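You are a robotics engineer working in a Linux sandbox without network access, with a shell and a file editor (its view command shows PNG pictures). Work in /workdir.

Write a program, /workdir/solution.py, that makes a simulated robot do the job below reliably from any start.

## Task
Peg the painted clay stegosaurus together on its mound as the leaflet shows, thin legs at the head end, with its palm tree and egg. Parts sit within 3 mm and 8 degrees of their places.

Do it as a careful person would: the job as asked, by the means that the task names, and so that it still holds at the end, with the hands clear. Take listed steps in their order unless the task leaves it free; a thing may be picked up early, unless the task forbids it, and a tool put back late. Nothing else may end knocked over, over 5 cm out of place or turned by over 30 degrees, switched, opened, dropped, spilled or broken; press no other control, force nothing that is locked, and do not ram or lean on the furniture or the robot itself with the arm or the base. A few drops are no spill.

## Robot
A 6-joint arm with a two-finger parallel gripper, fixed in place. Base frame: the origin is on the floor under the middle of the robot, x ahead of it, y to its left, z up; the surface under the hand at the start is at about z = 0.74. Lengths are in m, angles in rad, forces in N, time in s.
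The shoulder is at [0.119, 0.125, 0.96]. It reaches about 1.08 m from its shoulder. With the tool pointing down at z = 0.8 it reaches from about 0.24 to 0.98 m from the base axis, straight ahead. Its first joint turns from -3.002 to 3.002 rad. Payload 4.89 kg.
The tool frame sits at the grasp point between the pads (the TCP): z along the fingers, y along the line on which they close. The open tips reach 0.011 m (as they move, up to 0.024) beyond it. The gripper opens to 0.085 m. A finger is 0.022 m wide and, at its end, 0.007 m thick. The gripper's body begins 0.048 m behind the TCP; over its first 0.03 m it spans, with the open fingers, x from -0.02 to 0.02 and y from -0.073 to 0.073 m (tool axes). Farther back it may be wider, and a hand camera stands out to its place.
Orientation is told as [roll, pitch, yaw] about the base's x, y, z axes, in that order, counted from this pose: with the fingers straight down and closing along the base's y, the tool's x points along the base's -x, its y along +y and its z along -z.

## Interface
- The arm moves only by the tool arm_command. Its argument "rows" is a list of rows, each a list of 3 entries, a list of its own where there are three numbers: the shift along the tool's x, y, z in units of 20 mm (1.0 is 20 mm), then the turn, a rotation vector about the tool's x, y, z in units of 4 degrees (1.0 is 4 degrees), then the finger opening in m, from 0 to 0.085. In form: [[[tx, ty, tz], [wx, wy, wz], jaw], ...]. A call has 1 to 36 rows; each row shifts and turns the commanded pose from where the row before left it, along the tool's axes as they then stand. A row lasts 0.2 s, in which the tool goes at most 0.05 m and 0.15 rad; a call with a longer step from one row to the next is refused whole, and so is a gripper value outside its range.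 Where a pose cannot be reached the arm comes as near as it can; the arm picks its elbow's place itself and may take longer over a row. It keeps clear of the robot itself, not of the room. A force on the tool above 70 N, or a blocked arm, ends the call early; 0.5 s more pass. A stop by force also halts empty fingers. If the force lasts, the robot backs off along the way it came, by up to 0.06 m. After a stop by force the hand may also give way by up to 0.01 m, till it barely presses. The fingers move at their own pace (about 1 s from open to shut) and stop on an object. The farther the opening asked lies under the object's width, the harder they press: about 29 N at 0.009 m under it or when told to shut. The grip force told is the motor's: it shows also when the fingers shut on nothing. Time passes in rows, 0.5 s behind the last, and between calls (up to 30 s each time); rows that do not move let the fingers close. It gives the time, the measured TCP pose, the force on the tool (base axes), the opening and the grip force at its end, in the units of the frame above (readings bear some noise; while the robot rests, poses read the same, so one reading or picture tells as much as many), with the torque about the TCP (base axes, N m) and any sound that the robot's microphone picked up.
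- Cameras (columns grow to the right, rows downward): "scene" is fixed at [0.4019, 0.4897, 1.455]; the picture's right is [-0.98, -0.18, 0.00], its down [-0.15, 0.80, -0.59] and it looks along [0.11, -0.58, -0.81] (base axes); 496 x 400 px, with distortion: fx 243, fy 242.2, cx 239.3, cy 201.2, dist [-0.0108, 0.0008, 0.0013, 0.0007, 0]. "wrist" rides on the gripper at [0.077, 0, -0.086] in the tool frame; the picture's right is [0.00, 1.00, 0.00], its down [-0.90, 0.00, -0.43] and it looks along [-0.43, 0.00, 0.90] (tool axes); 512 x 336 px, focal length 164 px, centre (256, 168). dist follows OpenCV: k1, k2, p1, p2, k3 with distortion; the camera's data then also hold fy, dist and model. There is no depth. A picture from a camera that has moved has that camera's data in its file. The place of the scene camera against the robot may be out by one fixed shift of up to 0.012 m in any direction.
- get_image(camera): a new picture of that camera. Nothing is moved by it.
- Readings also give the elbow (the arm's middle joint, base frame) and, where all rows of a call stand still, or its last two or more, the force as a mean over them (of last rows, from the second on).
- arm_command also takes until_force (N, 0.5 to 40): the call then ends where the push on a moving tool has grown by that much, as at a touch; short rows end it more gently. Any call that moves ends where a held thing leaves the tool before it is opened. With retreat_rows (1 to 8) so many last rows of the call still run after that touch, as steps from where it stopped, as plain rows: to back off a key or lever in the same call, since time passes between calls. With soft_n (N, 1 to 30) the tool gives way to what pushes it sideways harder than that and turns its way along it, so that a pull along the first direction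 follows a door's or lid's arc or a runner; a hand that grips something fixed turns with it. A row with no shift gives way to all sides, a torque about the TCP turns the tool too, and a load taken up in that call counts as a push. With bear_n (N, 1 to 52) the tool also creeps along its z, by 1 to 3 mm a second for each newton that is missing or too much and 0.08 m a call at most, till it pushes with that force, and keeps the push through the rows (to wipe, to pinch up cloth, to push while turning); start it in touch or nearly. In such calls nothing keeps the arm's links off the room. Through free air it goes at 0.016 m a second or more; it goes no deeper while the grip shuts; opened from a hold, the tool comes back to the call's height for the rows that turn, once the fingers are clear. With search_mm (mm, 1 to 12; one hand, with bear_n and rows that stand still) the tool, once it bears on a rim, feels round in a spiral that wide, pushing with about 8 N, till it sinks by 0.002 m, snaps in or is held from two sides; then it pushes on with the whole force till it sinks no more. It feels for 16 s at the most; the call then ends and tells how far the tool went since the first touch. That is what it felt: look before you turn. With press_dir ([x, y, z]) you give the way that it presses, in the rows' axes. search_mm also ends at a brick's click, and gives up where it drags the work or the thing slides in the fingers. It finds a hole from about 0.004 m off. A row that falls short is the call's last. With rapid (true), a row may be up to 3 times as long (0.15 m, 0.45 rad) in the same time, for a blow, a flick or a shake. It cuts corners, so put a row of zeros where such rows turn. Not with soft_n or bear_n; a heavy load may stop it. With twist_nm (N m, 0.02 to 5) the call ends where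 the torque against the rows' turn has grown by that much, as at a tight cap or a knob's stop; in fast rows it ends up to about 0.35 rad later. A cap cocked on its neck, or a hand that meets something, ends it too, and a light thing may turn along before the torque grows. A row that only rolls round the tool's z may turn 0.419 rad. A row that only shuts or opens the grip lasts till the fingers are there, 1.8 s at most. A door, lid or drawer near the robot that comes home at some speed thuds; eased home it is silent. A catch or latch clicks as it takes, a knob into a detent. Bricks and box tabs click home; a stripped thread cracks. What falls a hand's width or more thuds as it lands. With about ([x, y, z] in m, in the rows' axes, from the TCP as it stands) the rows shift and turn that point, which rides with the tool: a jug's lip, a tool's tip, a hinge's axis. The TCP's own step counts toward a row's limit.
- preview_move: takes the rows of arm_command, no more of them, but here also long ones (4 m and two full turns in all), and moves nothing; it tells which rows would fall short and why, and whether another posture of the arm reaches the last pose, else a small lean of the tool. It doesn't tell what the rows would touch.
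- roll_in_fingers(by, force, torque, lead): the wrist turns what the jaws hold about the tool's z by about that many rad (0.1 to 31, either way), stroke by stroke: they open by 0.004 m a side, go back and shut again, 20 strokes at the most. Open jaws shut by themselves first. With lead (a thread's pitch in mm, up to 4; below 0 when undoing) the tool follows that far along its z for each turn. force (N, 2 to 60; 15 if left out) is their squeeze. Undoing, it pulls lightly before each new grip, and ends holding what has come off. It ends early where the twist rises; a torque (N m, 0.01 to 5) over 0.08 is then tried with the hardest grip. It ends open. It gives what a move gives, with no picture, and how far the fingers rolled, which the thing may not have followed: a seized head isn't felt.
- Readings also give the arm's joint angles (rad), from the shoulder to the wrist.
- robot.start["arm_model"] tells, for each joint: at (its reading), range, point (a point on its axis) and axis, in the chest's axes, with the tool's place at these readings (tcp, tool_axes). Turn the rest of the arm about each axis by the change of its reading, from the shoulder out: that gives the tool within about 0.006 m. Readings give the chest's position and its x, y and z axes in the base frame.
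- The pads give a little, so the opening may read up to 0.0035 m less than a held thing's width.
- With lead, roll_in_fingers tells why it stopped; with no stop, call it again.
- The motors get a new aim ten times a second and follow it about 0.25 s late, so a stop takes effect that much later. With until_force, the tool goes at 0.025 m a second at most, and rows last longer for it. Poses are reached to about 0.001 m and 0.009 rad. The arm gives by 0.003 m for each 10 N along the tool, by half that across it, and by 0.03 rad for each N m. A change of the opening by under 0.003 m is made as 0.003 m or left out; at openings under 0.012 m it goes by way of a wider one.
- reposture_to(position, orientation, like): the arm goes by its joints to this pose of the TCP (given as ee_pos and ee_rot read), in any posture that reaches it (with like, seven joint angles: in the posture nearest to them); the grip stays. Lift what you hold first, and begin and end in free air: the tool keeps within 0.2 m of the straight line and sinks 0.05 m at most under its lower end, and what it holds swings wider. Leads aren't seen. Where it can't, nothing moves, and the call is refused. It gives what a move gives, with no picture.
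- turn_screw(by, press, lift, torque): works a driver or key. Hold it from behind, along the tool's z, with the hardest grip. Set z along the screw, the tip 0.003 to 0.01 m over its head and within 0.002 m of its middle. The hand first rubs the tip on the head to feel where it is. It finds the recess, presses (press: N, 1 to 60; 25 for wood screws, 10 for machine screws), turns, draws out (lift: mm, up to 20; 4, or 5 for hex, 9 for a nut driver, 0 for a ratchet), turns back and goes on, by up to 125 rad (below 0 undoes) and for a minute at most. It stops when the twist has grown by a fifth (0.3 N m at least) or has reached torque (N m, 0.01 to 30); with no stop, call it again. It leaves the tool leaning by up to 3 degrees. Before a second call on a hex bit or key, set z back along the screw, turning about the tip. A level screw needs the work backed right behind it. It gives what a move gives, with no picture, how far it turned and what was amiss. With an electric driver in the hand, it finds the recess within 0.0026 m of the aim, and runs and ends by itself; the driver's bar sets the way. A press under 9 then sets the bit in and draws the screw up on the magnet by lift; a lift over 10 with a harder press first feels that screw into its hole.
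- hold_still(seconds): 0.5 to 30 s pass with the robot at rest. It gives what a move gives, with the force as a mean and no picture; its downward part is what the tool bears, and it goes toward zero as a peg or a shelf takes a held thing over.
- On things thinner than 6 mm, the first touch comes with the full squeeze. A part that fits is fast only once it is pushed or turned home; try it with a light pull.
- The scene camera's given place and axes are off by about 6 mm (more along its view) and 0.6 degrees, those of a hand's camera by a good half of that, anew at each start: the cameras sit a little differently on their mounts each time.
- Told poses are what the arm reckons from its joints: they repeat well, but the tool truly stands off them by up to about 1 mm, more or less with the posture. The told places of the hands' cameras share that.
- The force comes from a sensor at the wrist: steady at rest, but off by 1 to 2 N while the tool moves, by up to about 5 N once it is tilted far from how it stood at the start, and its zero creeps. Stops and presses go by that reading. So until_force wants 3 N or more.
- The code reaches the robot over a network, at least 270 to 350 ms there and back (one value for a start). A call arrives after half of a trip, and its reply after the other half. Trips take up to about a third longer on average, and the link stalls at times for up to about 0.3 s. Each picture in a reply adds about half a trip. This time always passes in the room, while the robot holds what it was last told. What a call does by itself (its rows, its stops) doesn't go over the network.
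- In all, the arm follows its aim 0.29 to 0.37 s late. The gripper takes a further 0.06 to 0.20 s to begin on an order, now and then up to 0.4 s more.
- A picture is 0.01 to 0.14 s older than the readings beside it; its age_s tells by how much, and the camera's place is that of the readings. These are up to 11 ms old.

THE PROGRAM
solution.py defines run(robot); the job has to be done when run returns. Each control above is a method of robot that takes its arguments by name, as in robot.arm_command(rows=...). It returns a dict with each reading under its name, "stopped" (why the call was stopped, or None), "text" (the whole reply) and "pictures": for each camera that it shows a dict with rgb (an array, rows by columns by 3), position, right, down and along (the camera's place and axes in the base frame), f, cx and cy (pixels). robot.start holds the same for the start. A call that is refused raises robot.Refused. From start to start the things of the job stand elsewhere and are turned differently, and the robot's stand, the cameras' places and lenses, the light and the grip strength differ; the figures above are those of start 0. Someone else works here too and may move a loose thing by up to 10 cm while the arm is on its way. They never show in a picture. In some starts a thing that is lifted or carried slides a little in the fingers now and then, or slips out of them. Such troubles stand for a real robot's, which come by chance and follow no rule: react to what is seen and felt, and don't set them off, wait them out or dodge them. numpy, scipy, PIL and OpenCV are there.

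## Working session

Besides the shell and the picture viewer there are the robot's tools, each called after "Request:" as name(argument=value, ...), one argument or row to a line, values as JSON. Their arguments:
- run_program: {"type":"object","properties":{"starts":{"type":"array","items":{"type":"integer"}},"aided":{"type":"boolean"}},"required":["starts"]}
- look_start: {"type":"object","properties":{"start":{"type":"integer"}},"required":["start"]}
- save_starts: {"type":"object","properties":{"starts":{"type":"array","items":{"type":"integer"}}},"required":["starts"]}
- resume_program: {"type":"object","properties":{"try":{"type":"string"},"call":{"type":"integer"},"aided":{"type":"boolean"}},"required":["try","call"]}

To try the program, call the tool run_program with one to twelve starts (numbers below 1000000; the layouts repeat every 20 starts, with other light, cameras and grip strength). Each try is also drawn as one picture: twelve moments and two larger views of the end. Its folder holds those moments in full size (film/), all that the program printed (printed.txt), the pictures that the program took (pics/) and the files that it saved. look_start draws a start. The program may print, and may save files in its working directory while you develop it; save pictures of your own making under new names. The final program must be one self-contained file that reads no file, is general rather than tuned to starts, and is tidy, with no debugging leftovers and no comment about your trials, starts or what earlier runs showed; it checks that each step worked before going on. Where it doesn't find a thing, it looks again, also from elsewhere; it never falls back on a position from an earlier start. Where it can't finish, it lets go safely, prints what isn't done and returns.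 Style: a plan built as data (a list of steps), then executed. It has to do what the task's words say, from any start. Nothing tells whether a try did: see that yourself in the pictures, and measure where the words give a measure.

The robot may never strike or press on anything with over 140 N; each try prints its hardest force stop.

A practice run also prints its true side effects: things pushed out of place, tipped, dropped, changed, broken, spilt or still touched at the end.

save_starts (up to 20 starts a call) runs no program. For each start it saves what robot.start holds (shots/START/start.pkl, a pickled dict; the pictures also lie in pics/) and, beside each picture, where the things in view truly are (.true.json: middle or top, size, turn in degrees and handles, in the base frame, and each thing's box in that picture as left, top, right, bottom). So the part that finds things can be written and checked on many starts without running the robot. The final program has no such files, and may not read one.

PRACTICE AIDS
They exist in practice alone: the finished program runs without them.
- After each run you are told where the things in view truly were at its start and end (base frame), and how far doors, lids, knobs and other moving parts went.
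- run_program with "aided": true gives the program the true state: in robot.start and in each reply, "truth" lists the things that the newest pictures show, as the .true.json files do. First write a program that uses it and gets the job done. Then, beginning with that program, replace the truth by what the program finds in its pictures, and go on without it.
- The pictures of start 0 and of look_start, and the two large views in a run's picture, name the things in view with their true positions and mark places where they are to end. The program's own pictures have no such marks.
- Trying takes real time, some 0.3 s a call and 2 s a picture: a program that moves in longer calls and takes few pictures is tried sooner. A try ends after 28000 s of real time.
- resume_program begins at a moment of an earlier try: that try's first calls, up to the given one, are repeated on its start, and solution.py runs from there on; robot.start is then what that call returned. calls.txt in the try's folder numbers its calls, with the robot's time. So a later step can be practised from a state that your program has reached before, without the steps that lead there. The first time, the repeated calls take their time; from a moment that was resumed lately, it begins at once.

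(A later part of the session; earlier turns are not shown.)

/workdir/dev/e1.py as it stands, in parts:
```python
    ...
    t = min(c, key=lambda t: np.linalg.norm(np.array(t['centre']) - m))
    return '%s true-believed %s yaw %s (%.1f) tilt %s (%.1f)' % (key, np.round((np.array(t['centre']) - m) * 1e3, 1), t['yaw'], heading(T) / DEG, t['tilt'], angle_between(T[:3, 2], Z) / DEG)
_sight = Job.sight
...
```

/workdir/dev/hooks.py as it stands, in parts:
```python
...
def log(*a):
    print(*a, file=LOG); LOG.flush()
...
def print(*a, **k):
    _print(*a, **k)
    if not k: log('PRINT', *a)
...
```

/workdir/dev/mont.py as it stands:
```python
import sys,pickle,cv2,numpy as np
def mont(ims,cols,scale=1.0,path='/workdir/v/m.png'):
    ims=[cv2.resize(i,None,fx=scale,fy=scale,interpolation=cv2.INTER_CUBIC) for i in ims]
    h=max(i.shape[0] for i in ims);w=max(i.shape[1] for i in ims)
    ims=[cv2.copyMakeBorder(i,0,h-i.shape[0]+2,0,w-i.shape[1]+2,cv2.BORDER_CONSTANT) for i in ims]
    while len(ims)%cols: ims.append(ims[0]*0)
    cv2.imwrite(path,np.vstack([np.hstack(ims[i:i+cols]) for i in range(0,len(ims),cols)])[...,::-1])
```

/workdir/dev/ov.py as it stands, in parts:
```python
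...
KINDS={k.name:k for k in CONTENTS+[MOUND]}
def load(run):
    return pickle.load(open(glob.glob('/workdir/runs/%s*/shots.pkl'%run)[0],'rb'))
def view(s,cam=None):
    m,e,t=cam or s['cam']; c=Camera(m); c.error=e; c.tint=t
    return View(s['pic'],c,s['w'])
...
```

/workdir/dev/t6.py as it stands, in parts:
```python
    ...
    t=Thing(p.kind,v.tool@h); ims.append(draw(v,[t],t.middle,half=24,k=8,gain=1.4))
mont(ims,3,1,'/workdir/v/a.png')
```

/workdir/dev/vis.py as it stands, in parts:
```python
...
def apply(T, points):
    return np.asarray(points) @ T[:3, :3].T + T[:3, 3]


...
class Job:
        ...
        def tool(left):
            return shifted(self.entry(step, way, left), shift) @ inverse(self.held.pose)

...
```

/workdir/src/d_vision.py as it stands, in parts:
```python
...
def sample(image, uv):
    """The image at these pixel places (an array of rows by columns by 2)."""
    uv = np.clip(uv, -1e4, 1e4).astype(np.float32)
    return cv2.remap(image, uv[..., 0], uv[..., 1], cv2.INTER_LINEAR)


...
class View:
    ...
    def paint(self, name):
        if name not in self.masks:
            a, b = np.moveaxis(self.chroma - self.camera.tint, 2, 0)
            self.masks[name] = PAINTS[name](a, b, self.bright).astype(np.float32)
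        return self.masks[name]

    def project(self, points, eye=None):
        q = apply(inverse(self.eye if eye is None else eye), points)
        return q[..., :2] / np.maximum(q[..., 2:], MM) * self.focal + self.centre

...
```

View /workdir/runs/010_start22/film.png

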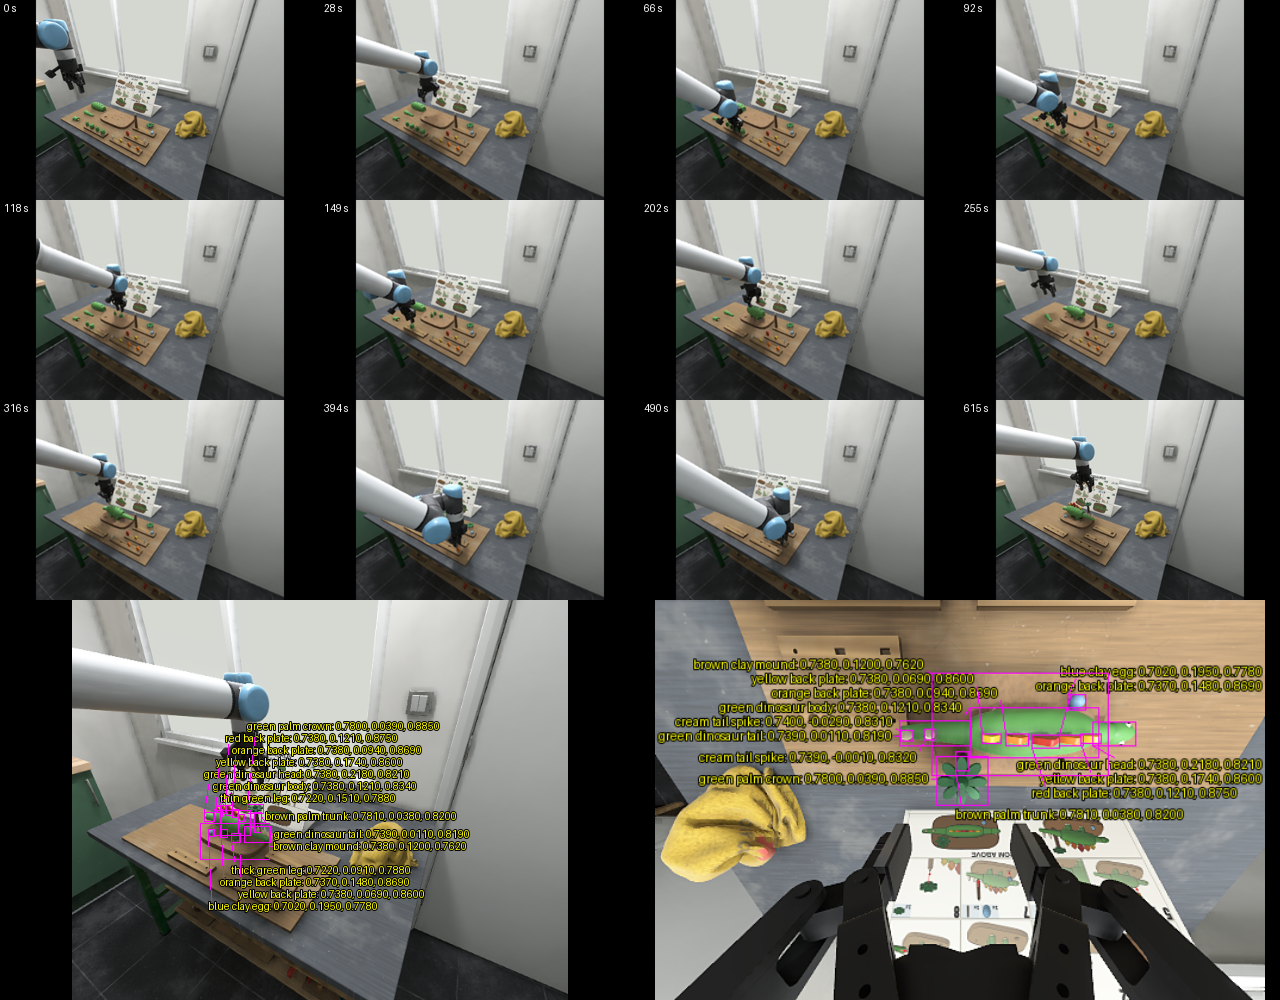

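```bash
cd /workdir
cat > dev/lg.sh <<'E'
# lg.sh RUN_startS from to
grep -v "'find'" /workdir/runs/$1*/log.txt | sed 's/  */ /g; s/stopped in row/row/; s/the force on the tool/force/' | awk "/===== $2/,/===== $3/" | cut -c1-${4:-190}
E
bash dev/lg.sh 010_start1 body head | head -30; bash dev/lg.sh 010_start1 "hind orange" "hind yellow" | head -30; grep -h SIGHT runs/010*/log.txt | sed 's/  */ /g; s/true-believed//g' | cut -c1-170
```

```text
===== body cpu 15.8
 way [ 0. 0. 31.5] rv[ 0. 0. 180.] spin 0 skew 0
 176.3 pick/travel [772. 365.4 838.2] yaw -90 lean [-0. -0.1] e [-0.2 -0.3 -1.9] F [-0.1 0.1 -0.1] w 72.7 
 176.3 look 28 TRUTH green dinosaur body [0.773, 0.365, 0.78] yaw -90.0 tilt 0
 fit ['remeasure', 'measure'] body v [28] sup 0.98 n 341 err 0.36 d [ 0.26 0.09 -0.06] [0. 0. 0.2] at [772.5 365.8 780.1] hd 90.4
 fit ['remeasure', 'measure'] body v [5, 4, 8, 28] sup 0.98 n 782 err 0.29 d [ 0.21 0.07 -0.18] [0. 0. 0.1] at [772.5 365.7 779.9] hd 90.3
 181.5 pick/feel [772. 364.9 780.7] yaw -90 lean [-0. -0.1] e [-0.5 -0.8 -2.2] F [0.4 0.1 0.2] w 72.7 
 181.5 look 29 TRUTH green dinosaur body [0.773, 0.365, 0.78] yaw -90.0 tilt 0
 fit ['remeasure', 'measure'] body v [29] sup 0.90 n 379 err 0.45 d [0.28 0.13 0.08] [0. 0. 0.3] at [772.7 365.9 780. ] hd 90.6
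 fit ['remeasure', 'measure'] body v [5, 4, 8, 28, 29] sup 0.95 n 1160 err 0.36 d [ 0.11 0.05 -0.04] [0. 0. 0.1] at [772.6 365.8 779.9] hd 90.4
 183.7 pick/grip [772.1 364.9 780.9] yaw -90 lean [-0. -0.1] e [-0.4 -0.8 -2. ] F [-0.1 0.3 1. ] w 56.9 
 185.9 place/travel [770.1 353.6 857.6] yaw -90 lean [0. 0.] e [ 32.5 233.9 -1.5] F [0.6 0. 0. ] w 47.5 STOP row 7: the held thing left th 
 187.7 carry_out/place [770.2 353.3 857.2] yaw -90 lean [ 0. -0.1] e [ 0.1 -0.3 -0.4] F [ 0.4 0.2 -0.2] w 47.5 
 192.7 look_at/travel [795. 313.1 931.6] yaw -0 lean [ 0.2 -0. ] e [-0.2 -0.2 -0.2] F [ 0.1 -0.1 -0.2] w 85.2 
 192.7 look 30 TRUTH green dinosaur body [0.782, 0.364, 0.78] yaw -95.0 tilt 0
 194.9 look_at/travel [795.2 393.5 931.9] yaw -0 lean [0.1 0.1] e [0. 0.2 0.1] F [ 0.1 -0.5 -0.2] w 85.2 
 194.9 look 31 TRUTH green dinosaur body [0.782, 0.364, 0.78] yaw -95.0 tilt 0
PRINT body: the body slipped out; trying again
 way [ 0. 0. 31.5] rv[ 0. 0. 180.] spin 0 skew 0
 201.4 pick/travel [781.9 364.5 840.8] yaw -95 lean [0.1 0.1] e [ 0.4 -0.4 0.6] F [ 0.3 -0.1 0.3] w 72.5 
 201.4 look 32 TRUTH green dinosaur body [0.782, 0.364, 0.78] yaw -95.0 tilt 0
 fit ['remeasure', 'measure'] body v [32] sup 0.98 n 335 err 0.34 d [ 0.17 -0.06 -0.05] [0. 0. 0.1] at [781.7 364.8 780.2] hd 85.7
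 fit ['remeasure', 'measure'] body v [31, 30, 32] sup 0.99 n 806 err 0.28 d [ 0.1 -0.04 -0.12] [0. 0. 0.1] at [781.6 364.8 780.1] hd 85.6
 206.6 pick/feel [781.9 364.4 782.7] yaw -95 lean [0.1 0.1] e [ 0.2 -0.4 -0.4] F [ 0.7 -0.1 0.2] w 72.5 
 206.6 look 33 TRUTH green dinosaur body [0.782, 0.364, 0.78] yaw -95.0 tilt 0
 fit ['remeasure', 'measure'] body v [33] sup 0.90 n 377 err 0.43 d [ 0.11 0.37 -0.04] [0. 0. 0.3] at [781.8 365.2 780.1] hd 85.9
 fit ['remeasure', 'measure'] body v [31, 30, 32, 33] sup 0.96 n 1179 err 0.36 d [ 0.03 0.2 -0.15] [0. 0. 0.1] at [781.7 365. 780. ] hd 85.7
 208.8 pick/grip [781.8 364.4 782.9] yaw -95 lean [0. 0.1] e [ 0.1 -0.4 -0.2] F [-1.6 0. 1.3] w 56.9 
 213.3 place/travel [737.8 119.9 860.4] yaw -90 lean [ 0.3 -0.1] e [ 0.3 -0.1 -0.6] F [ 0.2 0.4 -4.5] w 56.9 
 213.3 look 34 TRUTH green dinosaur body [0.738, 0.12, 0.857] yaw -91.0 tilt 0
===== hind orange plate cpu 20.4
 way [ 0. 0. 45.9] rv[ 0. 0. 180.] spin 0 skew 0
 410.5 pick/travel [ 583.8 -184.5 829.7] yaw -90 lean [-0.2 -0. ] e [ 0.3 -0.2 -0.2] F [0.2 0.2 0.1] w 22.1 
 410.5 look 58 TRUTH orange back plate [0.583, -0.185, 0.774] yaw -90.0 tilt 0
 fit ['remeasure', 'measure'] orange plate v [58] sup 0.86 n 42 err 0.23 d [-0.05 -0.09 0.01] [ 0. 0. -0.2] at [ 583.5 -184.4 773.9] hd 89.7
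 fit ['remeasure', 'measure'] orange plate v [1, 2, 10, 58] sup 0.93 n 120 err 0.27 d [-0.02 -0.05 -0.01] [ 0. -0. 0.3] at [ 583.5 -184.4 773.8] hd 90.2
 414.4 pick/feel [ 584.1 -184.8 800. ] yaw -90 lean [-0.2 -0. ] e [ 0.6 -0.4 0.3] F [0.6 0.1 0. ] w 22.1 
 414.4 look 59 TRUTH orange back plate [0.583, -0.185, 0.774] yaw -90.0 tilt 0
 fit ['remeasure', 'measure'] orange plate v [59] sup 0.93 n 44 err 0.30 d [ 0.31 -0.38 0.02] [0. 0. 0.] at [ 583.8 -184.7 773.8] hd 90.3
 fit ['remeasure', 'measure'] orange plate v [1, 2, 10, 58, 59] sup 0.95 n 164 err 0.32 d [ 0.16 -0.03 0.18] [ 0. -0. -0.1] at [ 583.6 -184.4 774. ] hd 90.1
 416.8 pick/grip [ 584.1 -184.9 799.2] yaw -90 lean [-0.2 -0. ] e [ 0.6 -0.5 -0.5] F [ 0.2 0.2 -0.2] w 7.2 
 423.6 place/travel [739.2 94.7 920.5] yaw -89 lean [-0.3 0.3] e [ 0.2 0.3 -0.5] F [ 0.7 -0.1 -0.2] w 6.7 
 423.6 look 60 TRUTH orange back plate [0.739, 0.095, 0.896] yaw -89.0 tilt 1
 fit ['fit_held', 'fitted'] orange plate hand v [60] sup 0.74 n 19 err 0.48 d [-0.25 -0.3 -0.06] [ 0.2 -0.2 -0.1] at [ 0.1 -0.3 25.9] hd -0.0
 fit ['<genexpr>', 'fitted'] orange plate hand v [60] sup 0.72 n 18 err 0.38 d [ 0.19 -0.26 -3.86] [ 0.2 3.1 -0.3] at [ 1. -0.3 22.1] hd -0.2
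 fit ['<genexpr>', 'fitted'] orange plate hand v [60] sup 0.77 n 30 err 0.33 d [ 0.07 -0.18 7.1 ] [ 0.1 -15.1 -0.1] at [-1.6 -0.2 38.8] hd -0.0
 fit ['sight', 'sight'] body v [60] sup 0.84 n 239 err 0.30 d [ 0.64 1.18 -0.05] [0.1 0.1 0.4] at [738.5 121.9 834.2] hd 90.4
 SIGHT plate true-believed [ 0.1 1.7 14.3] yaw -89.0 (90.8) tilt 1 (14.8) | as gripped [-0.1 -0.2 1.5] | body true-believed [ 0.5 -0.9 -0.2] yaw -90.0 (90.4) tilt 0 (0.1)
 427.7 advance/feel [739.4 86.2 925.4] yaw -89 lean [-0.1 15.1] e [ 0.3 -0. 0. ] F [1.3 0.4 0.1] w 6.7 
 tip miss [-0.3 0.02 -0. ] steps [-0. 0. 0.] [0. 0. 0.]
 429.9 advance/feel [739. 86.2 914.4] yaw -89 lean [-0.2 15. ] e [-0.1 -0. 0. ] F [1.7 0. 0.3] w 6.7 
 431.4 advance/feel [739.4 86.3 908.7] yaw -89 lean [-0.1 15. ] e [ 0.3 0.1 -0.2] F [1.9 0.2 0.5] w 6.7 
 433.1 advance/feel [739.6 86.2 905.5] yaw -89 lean [-0.1 15. ] e [ 0.5 -0. 0.1] F [2. 0.2 0.6] w 6.7 
 434.7 place/grip [739.6 86.2 905.6] yaw -89 lean [-0.1 15. ] e [ 0.5 -0. 0.2] F [1.7 0.4 0.4] w 16.1 
 436.4 carry_out/place [739.3 86.1 927.1] yaw -89 lean [-0.1 15. ] e [ 0.2 -0.1 0.1] F [1.6 0.1 0.1] w 16.1 
 436.4 look 61 TRUTH red back plate [0.739, 0.121, 0.875] yaw -91.0 tilt 0
 fit ['place', 'sits'] orange plate v [61] sup 0.00 n 46 err inf d [0. 0. 0.] [0. 0. 0.] at [737.9 93.7 869.1] hd 90.1
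 442.3 look_at/travel [ 763.7 53.7 1028.2] yaw 0 lean [0.1 0. ] e [ 0.8 -0. -0.9] F [ 0.3 0.1 -0.4] w 85.2 
 442.3 look 62 TRUTH red back plate [0.739, 0.121, 0.875] yaw -91.0 tilt 0
 444.6 look_at/travel [ 763.2 134.3 1028.6] yaw 0 lean [0. 0.] e [ 0.3 0.6 -0.5] F [ 0.9 -0.3 -0.2] w 85.2 
 SIGHT leg  [ 0.1 -0.8 0.4] yaw -90.0 (-0.1) tilt 0 (0.1) | as gripped [-0.3 -0.9 0.3] | 
 SIGHT leg  [-0. -0.7 1.9] yaw -91.0 (0.0) tilt 0 (0.6) | as gripped [ 0.3 -0.9 2.1] | 
 SIGHT leg  [ 0.2 -0.6 0.4] yaw -90.0 (-0.0) tilt 1 (0.4) | as gripped [ 0.2 -0.9 0.4] | 
 SIGHT leg  [-0.4 -0.7 0.3] yaw -90.0 (0.0) tilt 0 (0.2) | as gripped [-0.4 -0.9 0.3] | 
 SIGHT body  [ 0.4 -0.6 -0.6] yaw -91.0 (90.0) tilt 0 (0.4) | as gripped [ 0.2 -0.5 -0.7] | 
 SIGHT head  [ 0. -1.2 0.9] yaw -91.0 (89.4) tilt 3 (2.4) | as gripped [-0.1 -1.1 2. ] | body  [ 0.9 -0.1 -0.1] yaw -90.0 (89.7) tilt 0 (0.6)
 SIGHT tail  [ 0.7 -1.8 -0.3] yaw -85.0 (94.9) tilt 1 (0.4) | as gripped [ 0.2 -1.6 -0.4] | body  [ 0. -0.7 -0.2] yaw -90.0 (89.4) tilt 0 (0.4)
 SIGHT plate  [ 0.4 -0.2 0.5] yaw -90.0 (89.6) tilt 1 (0.5) | as gripped [-0.1 -0.4 0.6] | body  [ 0.6 -1.3 -0.3] yaw -90.0 (90.1) tilt 0 (0.3)
 SIGHT plate  [ 0.1 -1.3 -4.5] yaw -90.0 (92.0) tilt 0 (5.1) | as gripped [-0.1 -0.2 -1.8] | body  [ 0.6 -1.2 -0.3] yaw -90.0 (90.3) tilt 0 (0.3)
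 SIGHT plate  [ 0.3 -0.6 -1.8] yaw -92.0 (89.5) tilt 5 (4.5) | as gripped [ 0.2 -0.1 -2. ] | body  [ 0.2 -1.3 -0.3] yaw -90.0 (90.4) tilt 0 (0.2)
 SIGHT plate  [ 0.4 -0.4 3. ] yaw -90.0 (92.3) tilt 0 (3.3) | as gripped [ 0.1 -0.5 0.3] | body  [ 0.5 -0.9 -0.3] yaw -90.0 (90.6) tilt 0 (0.2)
 SIGHT plate  [ 0. -0.4 -0. ] yaw -92.0 (90.1) tilt 3 (3.2) | as gripped [-0.2 -0.4 -0. ] | body  [ 0.4 -0.9 -0.3] yaw -90.0 (90.5) tilt 0 (0.1)
 SIGHT plate  [ 0.1 1.7 14.3] yaw -89.0 (90.8) tilt 1 (14.8) | as gripped [-0.1 -0.2 1.5] | body  [ 0.5 -0.9 -0.2] yaw -90.0 (90.4) tilt 0 (0.1)
 SIGHT plate  [ 0.7 -1. 0.6] yaw -90.0 (93.0) tilt 1 (0.6) | as gripped [ 0.3 -1.1 -1.2] | body  [ 0.5 -0.9 -0.2] yaw -90.0 (90.4) tilt 0 (0.1)
 SIGHT spike  [-0.1 -0.4 0.4] yaw -90.0 (0.0) tilt 3 (2.1) | as gripped [-0.1 -0.4 0.4] | tail  [-0.1 -1.4 -0.8] yaw -90.0 (89.6) tilt 3 (2.6)
 SIGHT spike  [ 0.6 -0.1 1.5] yaw -90.0 (-0.4) tilt 4 (1.3) | as gripped [ 0. -0.2 -0.4] | tail  [-0.4 -1.4 -0.6] yaw -90.0 (89.6) tilt 3 (2.8)
 SIGHT spike  [0.3 0.1 3.4] yaw -90.0 (-0.2) tilt 6 (2.4) | as gripped [ 0.2 -0.6 -0.2] | tail  [-0.5 -2. -0.9] yaw -90.0 (89.4) tilt 3 (2.4)
 SIGHT spike  [ 0.8 -0.4 2.3] yaw -90.0 (0.2) tilt 5 (2.5) | as gripped [ 0.5 -0.5 0.3] | tail  [-0.3 -1.5 -0.6] yaw -90.0 (89.4) tilt 3 (2.7)
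 SIGHT spike  [ 0.2 -0.5 1.3] yaw -90.0 (-0.5) tilt 6 (2.0) | as gripped [-0.1 -0.6 -0.4] | tail  [-0.3 -1.6 -0.7] yaw -90.0 (89.3) tilt 3 (2.5)
 SIGHT | as gripped | 
 SIGHT trunk  [-0.1 -0.7 -0.7] yaw -90.0 (-0.2) tilt 0 (0.1) | as gripped [ -0.3 -1.1 -12.7] | 
 SIGHT crown  [ 0.1 -0.8 -0.3] yaw -91.0 (-0.2) tilt 0 (0.2) | as gripped [-0.8 -1. -0.5] | trunk  [ 0.2 -0.5 -0.3] yaw -90.0 (-0.0) tilt 0 (0.2)
 SIGHT leg  [ 0.2 -0. -0.5] yaw -90.0 (-0.0) tilt 0 (0.0) | as gripped [ 0.5 -0.1 -0.5] | 
 SIGHT leg  [ 0.2 -0.4 -0.6] yaw -90.0 (0.1) tilt 0 (0.0) | as gripped [ 0.3 -0.5 -0.6] | 
 SIGHT leg  [-0.6 -0.4 0.5] yaw -90.0 (0.1) tilt 0 (0.2) | as gripped [-0.1 -0.5 0.6] | 
 SIGHT leg  [ 0.3 -0.5 0.6] yaw -90.0 (-0.0) tilt 0 (0.2) | as gripped [ 0.5 -0.6 0.7] | 
 SIGHT body  [-0.2 0. -0.6] yaw -90.0 (89.9) tilt 0 (0.6) | as gripped [-0.4 0.3 -0.7] | 
 SIGHT head  [ 0.4 -0.6 0.2] yaw -91.0 (89.4) tilt 0 (0.4) | as gripped [ 0. -0.3 0.2] | body  [-0.4 -0.2 -0.5] yaw -90.0 (90.0) tilt 0 (0.1)
 SIGHT tail  [-0.1 -0.7 0.2] yaw -84.0 (96.4) tilt 0 (0.3) | as gripped [ 0. -0.6 0.1] | body  [-0.1 -0.1 -0.7] yaw -90.0 (90.0) tilt 0 (0.5)
 SIGHT plate  [-0.5 0.1 0.3] yaw -90.0 (89.4) tilt 0 (0.2) | as gripped [-0.3 0.2 0.3] | body  [ 0.3 -0.8 -0.5] yaw -90.0 (89.9) tilt 0 (0.2)
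 SIGHT plate  [-0.1 0.3 -0.4] yaw -90.0 (89.5) tilt 0 (0.2) | as gripped [ 0.1 0.4 -0.4] | body  [ 0.4 -0.8 -0.5] yaw -90.0 (90.2) tilt 0 (0.2)
 SIGHT plate  [-0.6 -0.3 -0.7] yaw -89.0 (90.1) tilt 0 (0.5) | as gripped [-0.6 -0.2 -0.7] | body  [ 0.3 -1. -0.5] yaw -90.0 (90.7) tilt 0 (0.2)
 SIGHT plate  [-0.5 -0. -0.7] yaw -89.0 (91.1) tilt 1 (0.6) | as gripped [-0.6 0.2 -0.7] | body  [ 0.6 -0.7 -0.5] yaw -90.0 (90.6) tilt 0 (0.0)
 SIGHT plate  [ 0.6 -0.2 0. ] yaw -90.0 (90.0) tilt 0 (0.5) | as gripped [ 0.1 -0.3 0. ] | body  [ 0.4 -0.3 -0.5] yaw -90.0 (90.5) tilt 0 (0.0)
 SIGHT spike  [-0.1 -0.7 -0.1] yaw -90.0 (0.0) tilt 0 (2.0) | as gripped [-0.1 -0.7 -0.1] | tail  [-0.5 -1.1 -0.3] yaw -90.0 (90.3) tilt 2 (2.3)
 SIGHT spike  [ 0.3 -0.2 0.5] yaw -90.0 (0.1) tilt 2 (1.9) | as gripped [0.3 0.1 0.5] | tail  [ 0.2 -1.2 -1.5] yaw -89.0 (90.2) tilt 2 (1.8)
 SIGHT | as gripped | 
 SIGHT trunk  [-0.2 0.3 -0.3] yaw -90.0 (0.1) tilt 0 (0.3) | as gripped [ 0.1 0.1 -0.3] | 
 SIGHT crown  [ 0.3 0.2 -0.9] yaw -90.0 (-0.0) tilt 0 (0.3) | as gripped [ 0.2 0.1 -0.8] | trunk  [ 0.7 -0.6 -0.5] yaw -90.0 (0.0) tilt 0 (0.4)
```

```bash
cd /workdir
cd dev; cat > t8.py <<'P'
from ov import *
def crop(v,c,half,k,gain):
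    o=np.round(c).astype(int)
    im=v.rgb[o[1]-half[1]:o[1]+half[1],o[0]-half[0]:o[0]+half[0]]
    return cv2.resize(np.clip(255*(im/255*gain)**.7,0,255).astype(np.uint8),None,fx=k,fy=k,interpolation=cv2.INTER_CUBIC)
S=load(sys.argv[1]); ims=[]
for i,s in enumerate(S):
    if s['held'] and 'sight' in s['who'] and any(k in s['step'] for k in sys.argv[2].split(',')):
        v=view(s); k=KINDS[s['held'][0]]; im=crop(v,v.project(apply(v.tool@s['held'][1],k.middle)),(22,40),5,1.1); cv2.putText(im,str(i),(4,16),0,.55,(255,255,255),1); ims.append(im)
mont(ims,6,1,'/workdir/v/a.png')
P
python t8.py 010_start1 plate,spike
```

```text
(no output)
```

View /workdir/v/a.png

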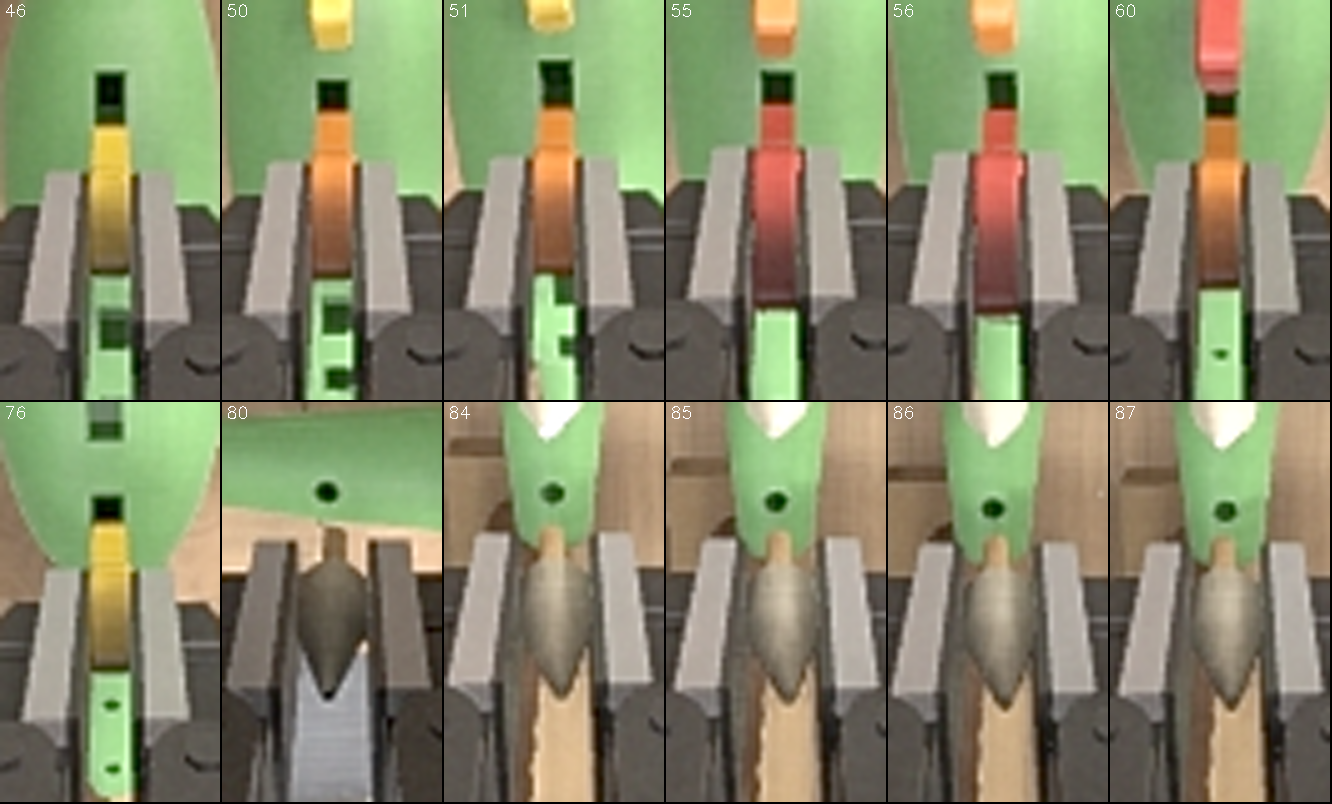

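```bash
cd /workdir/dev; cat > t9.py <<'P'
from ov import *
for run in sys.argv[1:]:
    S=load(run); last=None; out=[]
    for i,s in enumerate(S):
        if not s['truth'] or not s['scene'] or 'head' not in s['scene']['placed']: continue
        g=lambda k:[t for t in s['truth'] if k in t['name']]
        if not g('body'): continue
        b=g('body')[0]; r=(round(b['centre'][1]*1e3),)+tuple((round((g(k)[0]['centre'][1]-b['centre'][1])*1e3),g(k)[0]['tilt']) if g(k) and k in s['scene']['placed'] else None for k in ('head','tail') if 1) 
        tl=g('dinosaur tail'); r=r[:2]+(((round((tl[0]['centre'][1]-b['centre'][1])*1e3),tl[0]['tilt']) if tl and 'tail' in s['scene']['placed'] else None),)
        if r!=last: out.append('%d %s %s'%(i,s['step'][:12],r))
        last=r
    print(run,'\n  '.join(out))
P
python t9.py 010_start1 010_start22; bash lg.sh 010_start22 head "front yellow" | grep -E "advance|push_in|grip|miss"|cut -c1-150;  bash lg.sh 010_start1 "outer" "egg" | grep -E "advance|push_in|grip|miss"|cut -c1-150 | head -24
```

```text
010_start1 39 head (119, (96, 2), None)
  43 tail (121, (96, 2), (-112, 3))
010_start22 35 head (119, (97, 2), None)
  42 tail (121, (97, 2), (-110, 2))
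 217.4 pick/grip [587.6 382.7 778.3] yaw 90 lean [0.1 0.1] e [ 0. 0.3 -0.1] F [-0.1 0.7 0.5] w 25.6 
 SIGHT head true-believed [ 0.4 -0.6 0.2] yaw -91.0 (89.4) tilt 0 (0.4) | as gripped [ 0. -0.3 0.2] | body true-believed [-0.4 -0.2 -0.5] yaw -90.0 (9
 225.3 advance/feel [739.2 239.8 834.9] yaw 91 lean [ 0.4 -0.3] e [ 0.4 -0.7 -0.6] F [-0.6 0.8 -0.8] w 25.6 
 tip miss [-0.31 0.68 0.64] steps [0. 0. 1.] [ 1. 0. -1.]
 227.5 advance/feel [738.6 240.5 835.2] yaw 91 lean [ 0.2 -1. ] e [-0.2 0. -1.3] F [-0.9 0. -0.5] w 25.6 
 tip miss [ 0.24 -1.31 0.87] steps [0. 0. 1.] [0. 0. 0.]
 228.9 advance/feel [738.6 238.1 836.8] yaw 91 lean [ 0.2 -1. ] e [-0.2 -0.2 -0.8] F [-0.9 0.2 -1. ] w 25.6 
 tip miss [ 0.24 -0.01 -0.73] steps [ 0. -0. -1.] [-1. -1. 0.]
 230.7 advance/feel [738.6 231.8 835.3] yaw 91 lean [-0.1 -0.4] e [-0.2 0.2 -1.2] F [-0.6 0.6 -1.1] w 25.6 
 232.9 advance/feel [739.4 220.3 835.4] yaw 91 lean [-0.1 -0.4] e [ 0.6 -0.5 -1.2] F [-1.2 -0.4 -0.6] w 25.6 
 234.7 advance/feel [739.2 218.3 835.6] yaw 91 lean [-0.1 -0.4] e [ 0.4 3.5 -1. ] F [ 0.2 1.7 -1.3] w 25.6 STOP row 5: force 
 236.1 place/push_in [739.1 219.9 836.3] yaw 91 lean [-0.1 -0.5] e [ 0.3 -0.5 -0.3] F [-0.2 0. -2.1] w 25.6 
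 237.4 place/grip [739.1 220. 836.4] yaw 91 lean [-0.4 -0.1] e [ 0.3 -0.4 -0.2] F [ 0. 0.6 -0.3] w 34.4 
 272.2 pick/grip [644.5 324.6 778.6] yaw -106 lean [0.1 0.2] e [-0.6 -0.1 0.5] F [0.3 0.3 0.6] w 25.6 
 SIGHT tail true-believed [-0.1 -0.7 0.2] yaw -84.0 (96.4) tilt 0 (0.3) | as gripped [ 0. -0.6 0.1] | body true-believed [-0.1 -0.1 -0.7] yaw -90.0 (9
 281.1 advance/feel [742.2 -4.7 836.6] yaw -85 lean [-0.3 -0.5] e [-0.8 -0.2 -0.2] F [ 0.2 0.2 -0.6] w 25.6 
 tip miss [0.71 0.12 0.09] steps [1. 0. 0.] [0. 0. 1.]
 282.5 advance/feel [743.1 -4.3 837.3] yaw -84 lean [-0.3 -0.5] e [-1. -0.9 0.5] F [-0.3 0.5 -0.9] w 25.6 
 tip miss [ 0.23 0.87 -0.62] steps [ 0. -0. -0.] [-1. -1. 0.]
 283.9 advance/feel [742.6 -1.8 837.1] yaw -84 lean [ 0.5 -1.1] e [-1.5 -0.5 0.3] F [-0.5 -0.3 -0.5] w 25.6 
 tip miss [ 0.5 -0.4 0.05] steps [ 0. -0. -0.] [ 0. 1. -1.]
 286.3 advance/feel [740.3 5. 836.8] yaw -87 lean [ 0. -1.2] e [-1.3 -0.2 0.1] F [-0.6 0.1 -1.2] w 25.6 
 289.1 advance/feel [738.3 15.4 836.3] yaw -90 lean [-0. -1.2] e [-0.8 -0.8 -0.3] F [-0.8 0. -0.7] w 25.6 
 291.2 advance/feel [738. 20.8 837.3] yaw -90 lean [ 0.1 -1.2] e [-1.1 -1.4 0.7] F [-0.4 -3.1 0.6] w 25.6 
 292.5 place/push_in [738.1 18.9 836.4] yaw -90 lean [-0. -1.2] e [-1. -0.8 -0.2] F [-0.2 1. -0.7] w 25.6 
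 293.9 place/grip [738.1 19.1 836.3] yaw -91 lean [ 0. -1.2] e [-1. -0.6 -0.3] F [-0.1 0.4 0. ] w 34.0 
 551.6 pick/grip [ 643.7 -184.5 793. ] yaw -90 lean [-0.1 0.2] e [ 0.5 -0.2 -0.8] F [ 0.7 0. -0.1] w 12.0 
 SIGHT spike true-believed [ 0.6 -0.1 1.5] yaw -90.0 (-0.4) tilt 4 (1.3) | as gripped [ 0. -0.2 -0.4] | tail true-believed [-0.4 -1.4 -0.6] yaw -90.0 
 559.8 advance/feel [739.8 -32.3 868.8] yaw -89 lean [0.8 4.9] e [ 1.3 -0.4 -0.8] F [ 1. -0.1 0.1] w 12.0 
 tip miss [-1.25 0.34 0.76] steps [-1. 0. 0.] [1. 0. 0.]
 561.2 advance/feel [738.7 -32. 867.7] yaw -89 lean [0.9 5.4] e [ 1.3 -0.1 -0.7] F [1. 0.1 0.1] w 12.0 
 tip miss [-0.24 -0.19 -0.36] steps [-0. -0. -0.] [0. 0. 0.]
 563.3 advance/feel [738.7 -31.5 859.3] yaw -89 lean [0.9 5.3] e [ 1.3 -0.1 -0.4] F [ 1.1 -1.2 1.2] w 12.0 
 565.7 place/push_in [738.5 -32.3 877.5] yaw -89 lean [0.9 5.4] e [ 1.1 0. -0.6] F [ 0.7 -0.2 -0.3] w 12.0 
 SIGHT spike true-believed [0.3 0.1 3.4] yaw -90.0 (-0.2) tilt 6 (2.4) | as gripped [ 0.2 -0.6 -0.2] | tail true-believed [-0.5 -2. -0.9] yaw -90.0 (8
 568.0 advance/feel [738.8 -30.7 871.3] yaw -89 lean [1.4 5.3] e [ 1. 0. -0.6] F [ 1. -0.1 -0.3] w 12.0 
 tip miss [-0.92 0.07 0.65] steps [-1. 0. 0.] [0. 0. 0.]
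 569.3 advance/feel [737.8 -30.4 870.4] yaw -89 lean [1.4 5.3] e [ 1. 0.3 -0.4] F [1.1 0.1 0.1] w 12.0 
 tip miss [ 0.07 -0.14 -0.65] steps [ 0. -0. -0.] [0. 0. 0.]
 571.4 advance/feel [738.1 -30.2 860.8] yaw -89 lean [1.4 5.3] e [ 1.4 0.1 -0.2] F [ 1.1 -0.1 1.1] w 12.0 
 573.9 place/push_in [738.1 -31.4 879. ] yaw -89 lean [1.4 5.3] e [ 1.3 -0.3 -0.4] F [ 1. 0.1 -0.6] w 12.0 
 SIGHT spike true-believed [ 0.8 -0.4 2.3] yaw -90.0 (0.2) tilt 5 (2.5) | as gripped [ 0.5 -0.5 0.3] | tail true-believed [-0.3 -1.5 -0.6] yaw -90.0 (
 576.3 advance/feel [739.7 -30.7 869.2] yaw -90 lean [0.5 5.5] e [ 1.5 -0. -0.7] F [ 1. -0.1 -0.1] w 12.0 
 tip miss [-1.47 0.17 0.71] steps [-1. 0. 0.] [0. 1. 0.]
 577.7 advance/feel [738.8 -30.4 868. ] yaw -90 lean [0. 5.5] e [ 1.6 0.2 -0.8] F [1.1 0.1 0.1] w 12.0 
 tip miss [-0.2 -0.02 -0.29] steps [-0. -0. -0.] [0. 0. 0.]
 579.9 advance/feel [738.6 -30.5 859.9] yaw -90 lean [0. 5.5] e [ 1.5 -0.3 -0.1] F [1.1 0.1 1.7] w 12.0 
 582.2 place/push_in [738.1 -31.4 877.7] yaw -90 lean [0. 5.6] e [ 0.9 -0.3 -0.8] F [ 1.2 0.5 -0.3] w 12.0 
 SIGHT spike true-believed [ 0.2 -0.5 1.3] yaw -90.0 (-0.5) tilt 6 (2.0) | as gripped [-0.1 -0.6 -0.4] | tail true-believed [-0.3 -1.6 -0.7] yaw -90.0
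 584.7 advance/feel [738.9 -33.6 869.1] yaw -90 lean [0.7 6.3] e [ 0.9 -0.2 -0.6] F [1.1 0.5 0. ] w 12.0 
```

```bash
cd /workdir/dev; cat > t10.py <<'P'
from ov import *
for run in ['009','010_start1','010_start22']:
  S=load(run); last=None
  for i,s in enumerate(S):
    if s['held'] and 'sight' in s['who'] and s['step']!=last and any(k in s['step'] for k in ('front yellow','front orange','red','spike')):
        last=s['step']; v=view(s); k=KINDS[s['held'][0]]; T=v.tool@s['held'][1]; top=k.points[:,2].max()
        uv=v.project(apply(T,np.c_[np.zeros((5,2)),np.linspace(.003,top-.003,5)] if 'plate' in k.name else np.c_[np.zeros((5,2)),np.linspace(.02,top-.005,5)]))
        c=sample(v.chroma,uv[None])[0]-v.camera.tint; b=sample(v.bright,uv[None])[0]; m=sample(v.paint(k.paint),uv[None])[0]
        print(run[-2:],i,k.paint[:4],' | '.join('%.2f %.2f %3d m%.1f'%(*x,y,z) for x,y,z in zip(c,b,m)))
P
python t10.py
```

```text
09 49 yell 0.19 1.23 213 m1.0 | 0.19 1.08 171 m1.0 | 0.18 0.78 118 m1.0 | 0.15 0.69  94 m1.0 | 0.16 0.76  85 m1.0
09 53 oran 0.61 0.92 186 m1.0 | 0.56 0.64 130 m1.0 | 0.49 0.42 100 m0.7 | 0.50 0.46  83 m0.6 | 0.46 0.45  65 m0.1
09 57 red 0.79 0.23 177 m1.0 | 0.88 0.10 172 m1.0 | 0.72 0.03 110 m1.0 | 0.60 0.07  79 m1.0 | 0.54 0.32  73 m0.5
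t1 46 yell 0.20 1.25 215 m1.0 | 0.22 1.17 199 m1.0 | 0.23 1.00 158 m1.0 | 0.24 0.81 107 m0.7 | 0.18 0.51  85 m0.1
t1 50 oran 0.63 0.97 208 m1.0 | 0.60 0.81 223 m1.0 | 0.61 0.58 149 m1.0 | 0.55 0.45  99 m1.0 | 0.35 0.48  71 m0.0
t1 55 red 0.93 0.29 169 m1.0 | 1.01 0.17 207 m1.0 | 0.96 0.15 167 m1.0 | 0.66 0.12  85 m1.0 | 0.48 0.04  65 m0.8
t1 80 crea 0.11 0.21  74 m0.6 | 0.09 0.21  63 m0.3 | 0.09 0.20  60 m0.2 | 0.08 0.23  53 m0.0 | 0.07 0.18  53 m0.1
t1 84 crea 0.09 0.19 164 m1.0 | 0.10 0.20 144 m1.0 | 0.11 0.20 129 m1.0 | 0.11 0.20 112 m1.0 | 0.13 0.22  85 m0.6
22 45 yell 0.20 1.16 217 m1.0 | 0.21 1.14 199 m1.0 | 0.21 0.94 143 m1.0 | 0.21 0.75  91 m0.8 | 0.14 0.42  74 m0.0
22 49 oran 0.62 1.02 215 m1.0 | 0.56 0.83 248 m1.0 | 0.57 0.64 165 m1.0 | 0.52 0.41 105 m0.8 | 0.46 0.37  86 m0.2
22 53 red 0.97 0.25 146 m1.0 | 0.97 0.19 184 m1.0 | 0.93 0.11 148 m1.0 | 0.64 0.08  73 m1.0 | 0.42 0.00  55 m0.5
22 65 crea 0.11 0.20  59 m0.2 | 0.10 0.20  51 m0.0 | 0.12 0.21  53 m0.0 | 0.06 0.22  53 m0.0 | 0.12 0.16  43 m0.0
22 69 crea 0.06 0.18 129 m1.0 | 0.07 0.18 125 m1.0 | 0.05 0.18 108 m1.0 | 0.04 0.18  96 m1.0 | 0.09 0.15  84 m0.9
```

```bash
cd /workdir/dev; bash lg.sh 010_start1 head "front yellow" | grep -E "advance|push_in|place/grip|sits"|cut -c1-150; grep -m1 -o "STOP stopped.*" ../runs/009_start0/log.txt | cut -c1-420;  grep -m1 -o "STOP stopped.*" ../runs/010_start1/log.txt | cut -c1-420
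```

```text
 249.9 advance/feel [739. 239.8 833.5] yaw 91 lean [0.4 3. ] e [ 0.2 -0.6 0.1] F [ 0.1 0.1 -1.1] w 25.6 
 251.7 advance/feel [738.9 232.5 833.4] yaw 91 lean [0.4 2.9] e [ 0.1 -0.1 -0.1] F [ 0.3 0.6 -2. ] w 25.6 
 253.9 advance/feel [739.5 221.2 833.5] yaw 91 lean [0.4 2.9] e [ 0.8 -0.6 -0. ] F [ 0. -0.4 -2.5] w 25.6 
 255.8 advance/feel [739. 216.4 834.3] yaw 91 lean [0.4 2.9] e [0.3 0.6 0.7] F [-0.1 2.9 -0.9] w 25.6 
 257.2 place/push_in [738.8 219.1 833.6] yaw 91 lean [0.4 2.8] e [ 0.1 -0.4 0.1] F [ 0.3 0.3 -2.6] w 25.6 
 258.5 place/grip [739. 219.1 834.1] yaw 91 lean [0.4 2.8] e [ 0.3 -0.4 0.6] F [ 0.2 -0.2 -0.8] w 34.3 
 fit ['place', 'sits'] head v [39] sup 0.93 n 81 err 0.34 d [ 0.65 -0.51 -0.71] [-0.8 0.1 0.1] at [738.4 214.9 820.2] hd 90.2
 284.5 advance/feel [744.5 -5.2 834.6] yaw -84 lean [0.1 0.1] e [ 1.4 -0.7 0.3] F [ 0.6 -0.2 -0.6] w 25.6 
 285.9 advance/feel [742.6 -2.8 834.1] yaw -83 lean [-0.1 -0.4] e [ 0.5 -0.5 -0.2] F [ 0.6 0.1 -1.3] w 25.6 
 287.4 advance/feel [743.7 -1.1 834.7] yaw -83 lean [0.1 0.1] e [0.5 0.1 0.4] F [ 0.3 -0.1 -1.1] w 25.6 
 289.7 advance/feel [741.4 3.9 835. ] yaw -86 lean [-0.5 -0.1] e [ 0.7 -0.3 0.7] F [ 0.2 -0.2 -0.7] w 25.6 
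 292.4 advance/feel [739.1 14. 835. ] yaw -89 lean [-0.6 -0.3] e [ 0.8 -1.2 0.6] F [ 0.3 -0.5 -0.2] w 25.6 
 294.4 advance/feel [739.1 19.4 835.1] yaw -89 lean [-0.5 -0.4] e [ 0.7 -1.8 0.7] F [ 1.5 -3.2 1.4] w 25.6 
 295.7 place/push_in [738.6 16.7 834.9] yaw -89 lean [-0.5 -0.2] e [ 0.3 -0.6 0.5] F [0.7 0.6 1.7] w 25.6 
 297.3 place/grip [738.6 16.6 834.8] yaw -89 lean [-0.5 -0.2] e [ 0.3 -0.7 0.4] F [ 0.2 0.2 -0.4] w 34.3 
 fit ['place', 'sits'] tail v [43] sup 1.00 n 116 err 0.25 d [ 0.44 -1.09 -0.15] [ 0.1 0.7 -0.8] at [738.4 11. 820.1] hd 89.3
STOP stopped in row 5: the force on the tool changed by as much as was asked; the commanded pose now lies on the row's line, as far along as the tool got 
STOP stopped in row 4: the force on the tool changed by as much as was asked; the commanded pose now lies on the row's line, as far along as the tool got 
```

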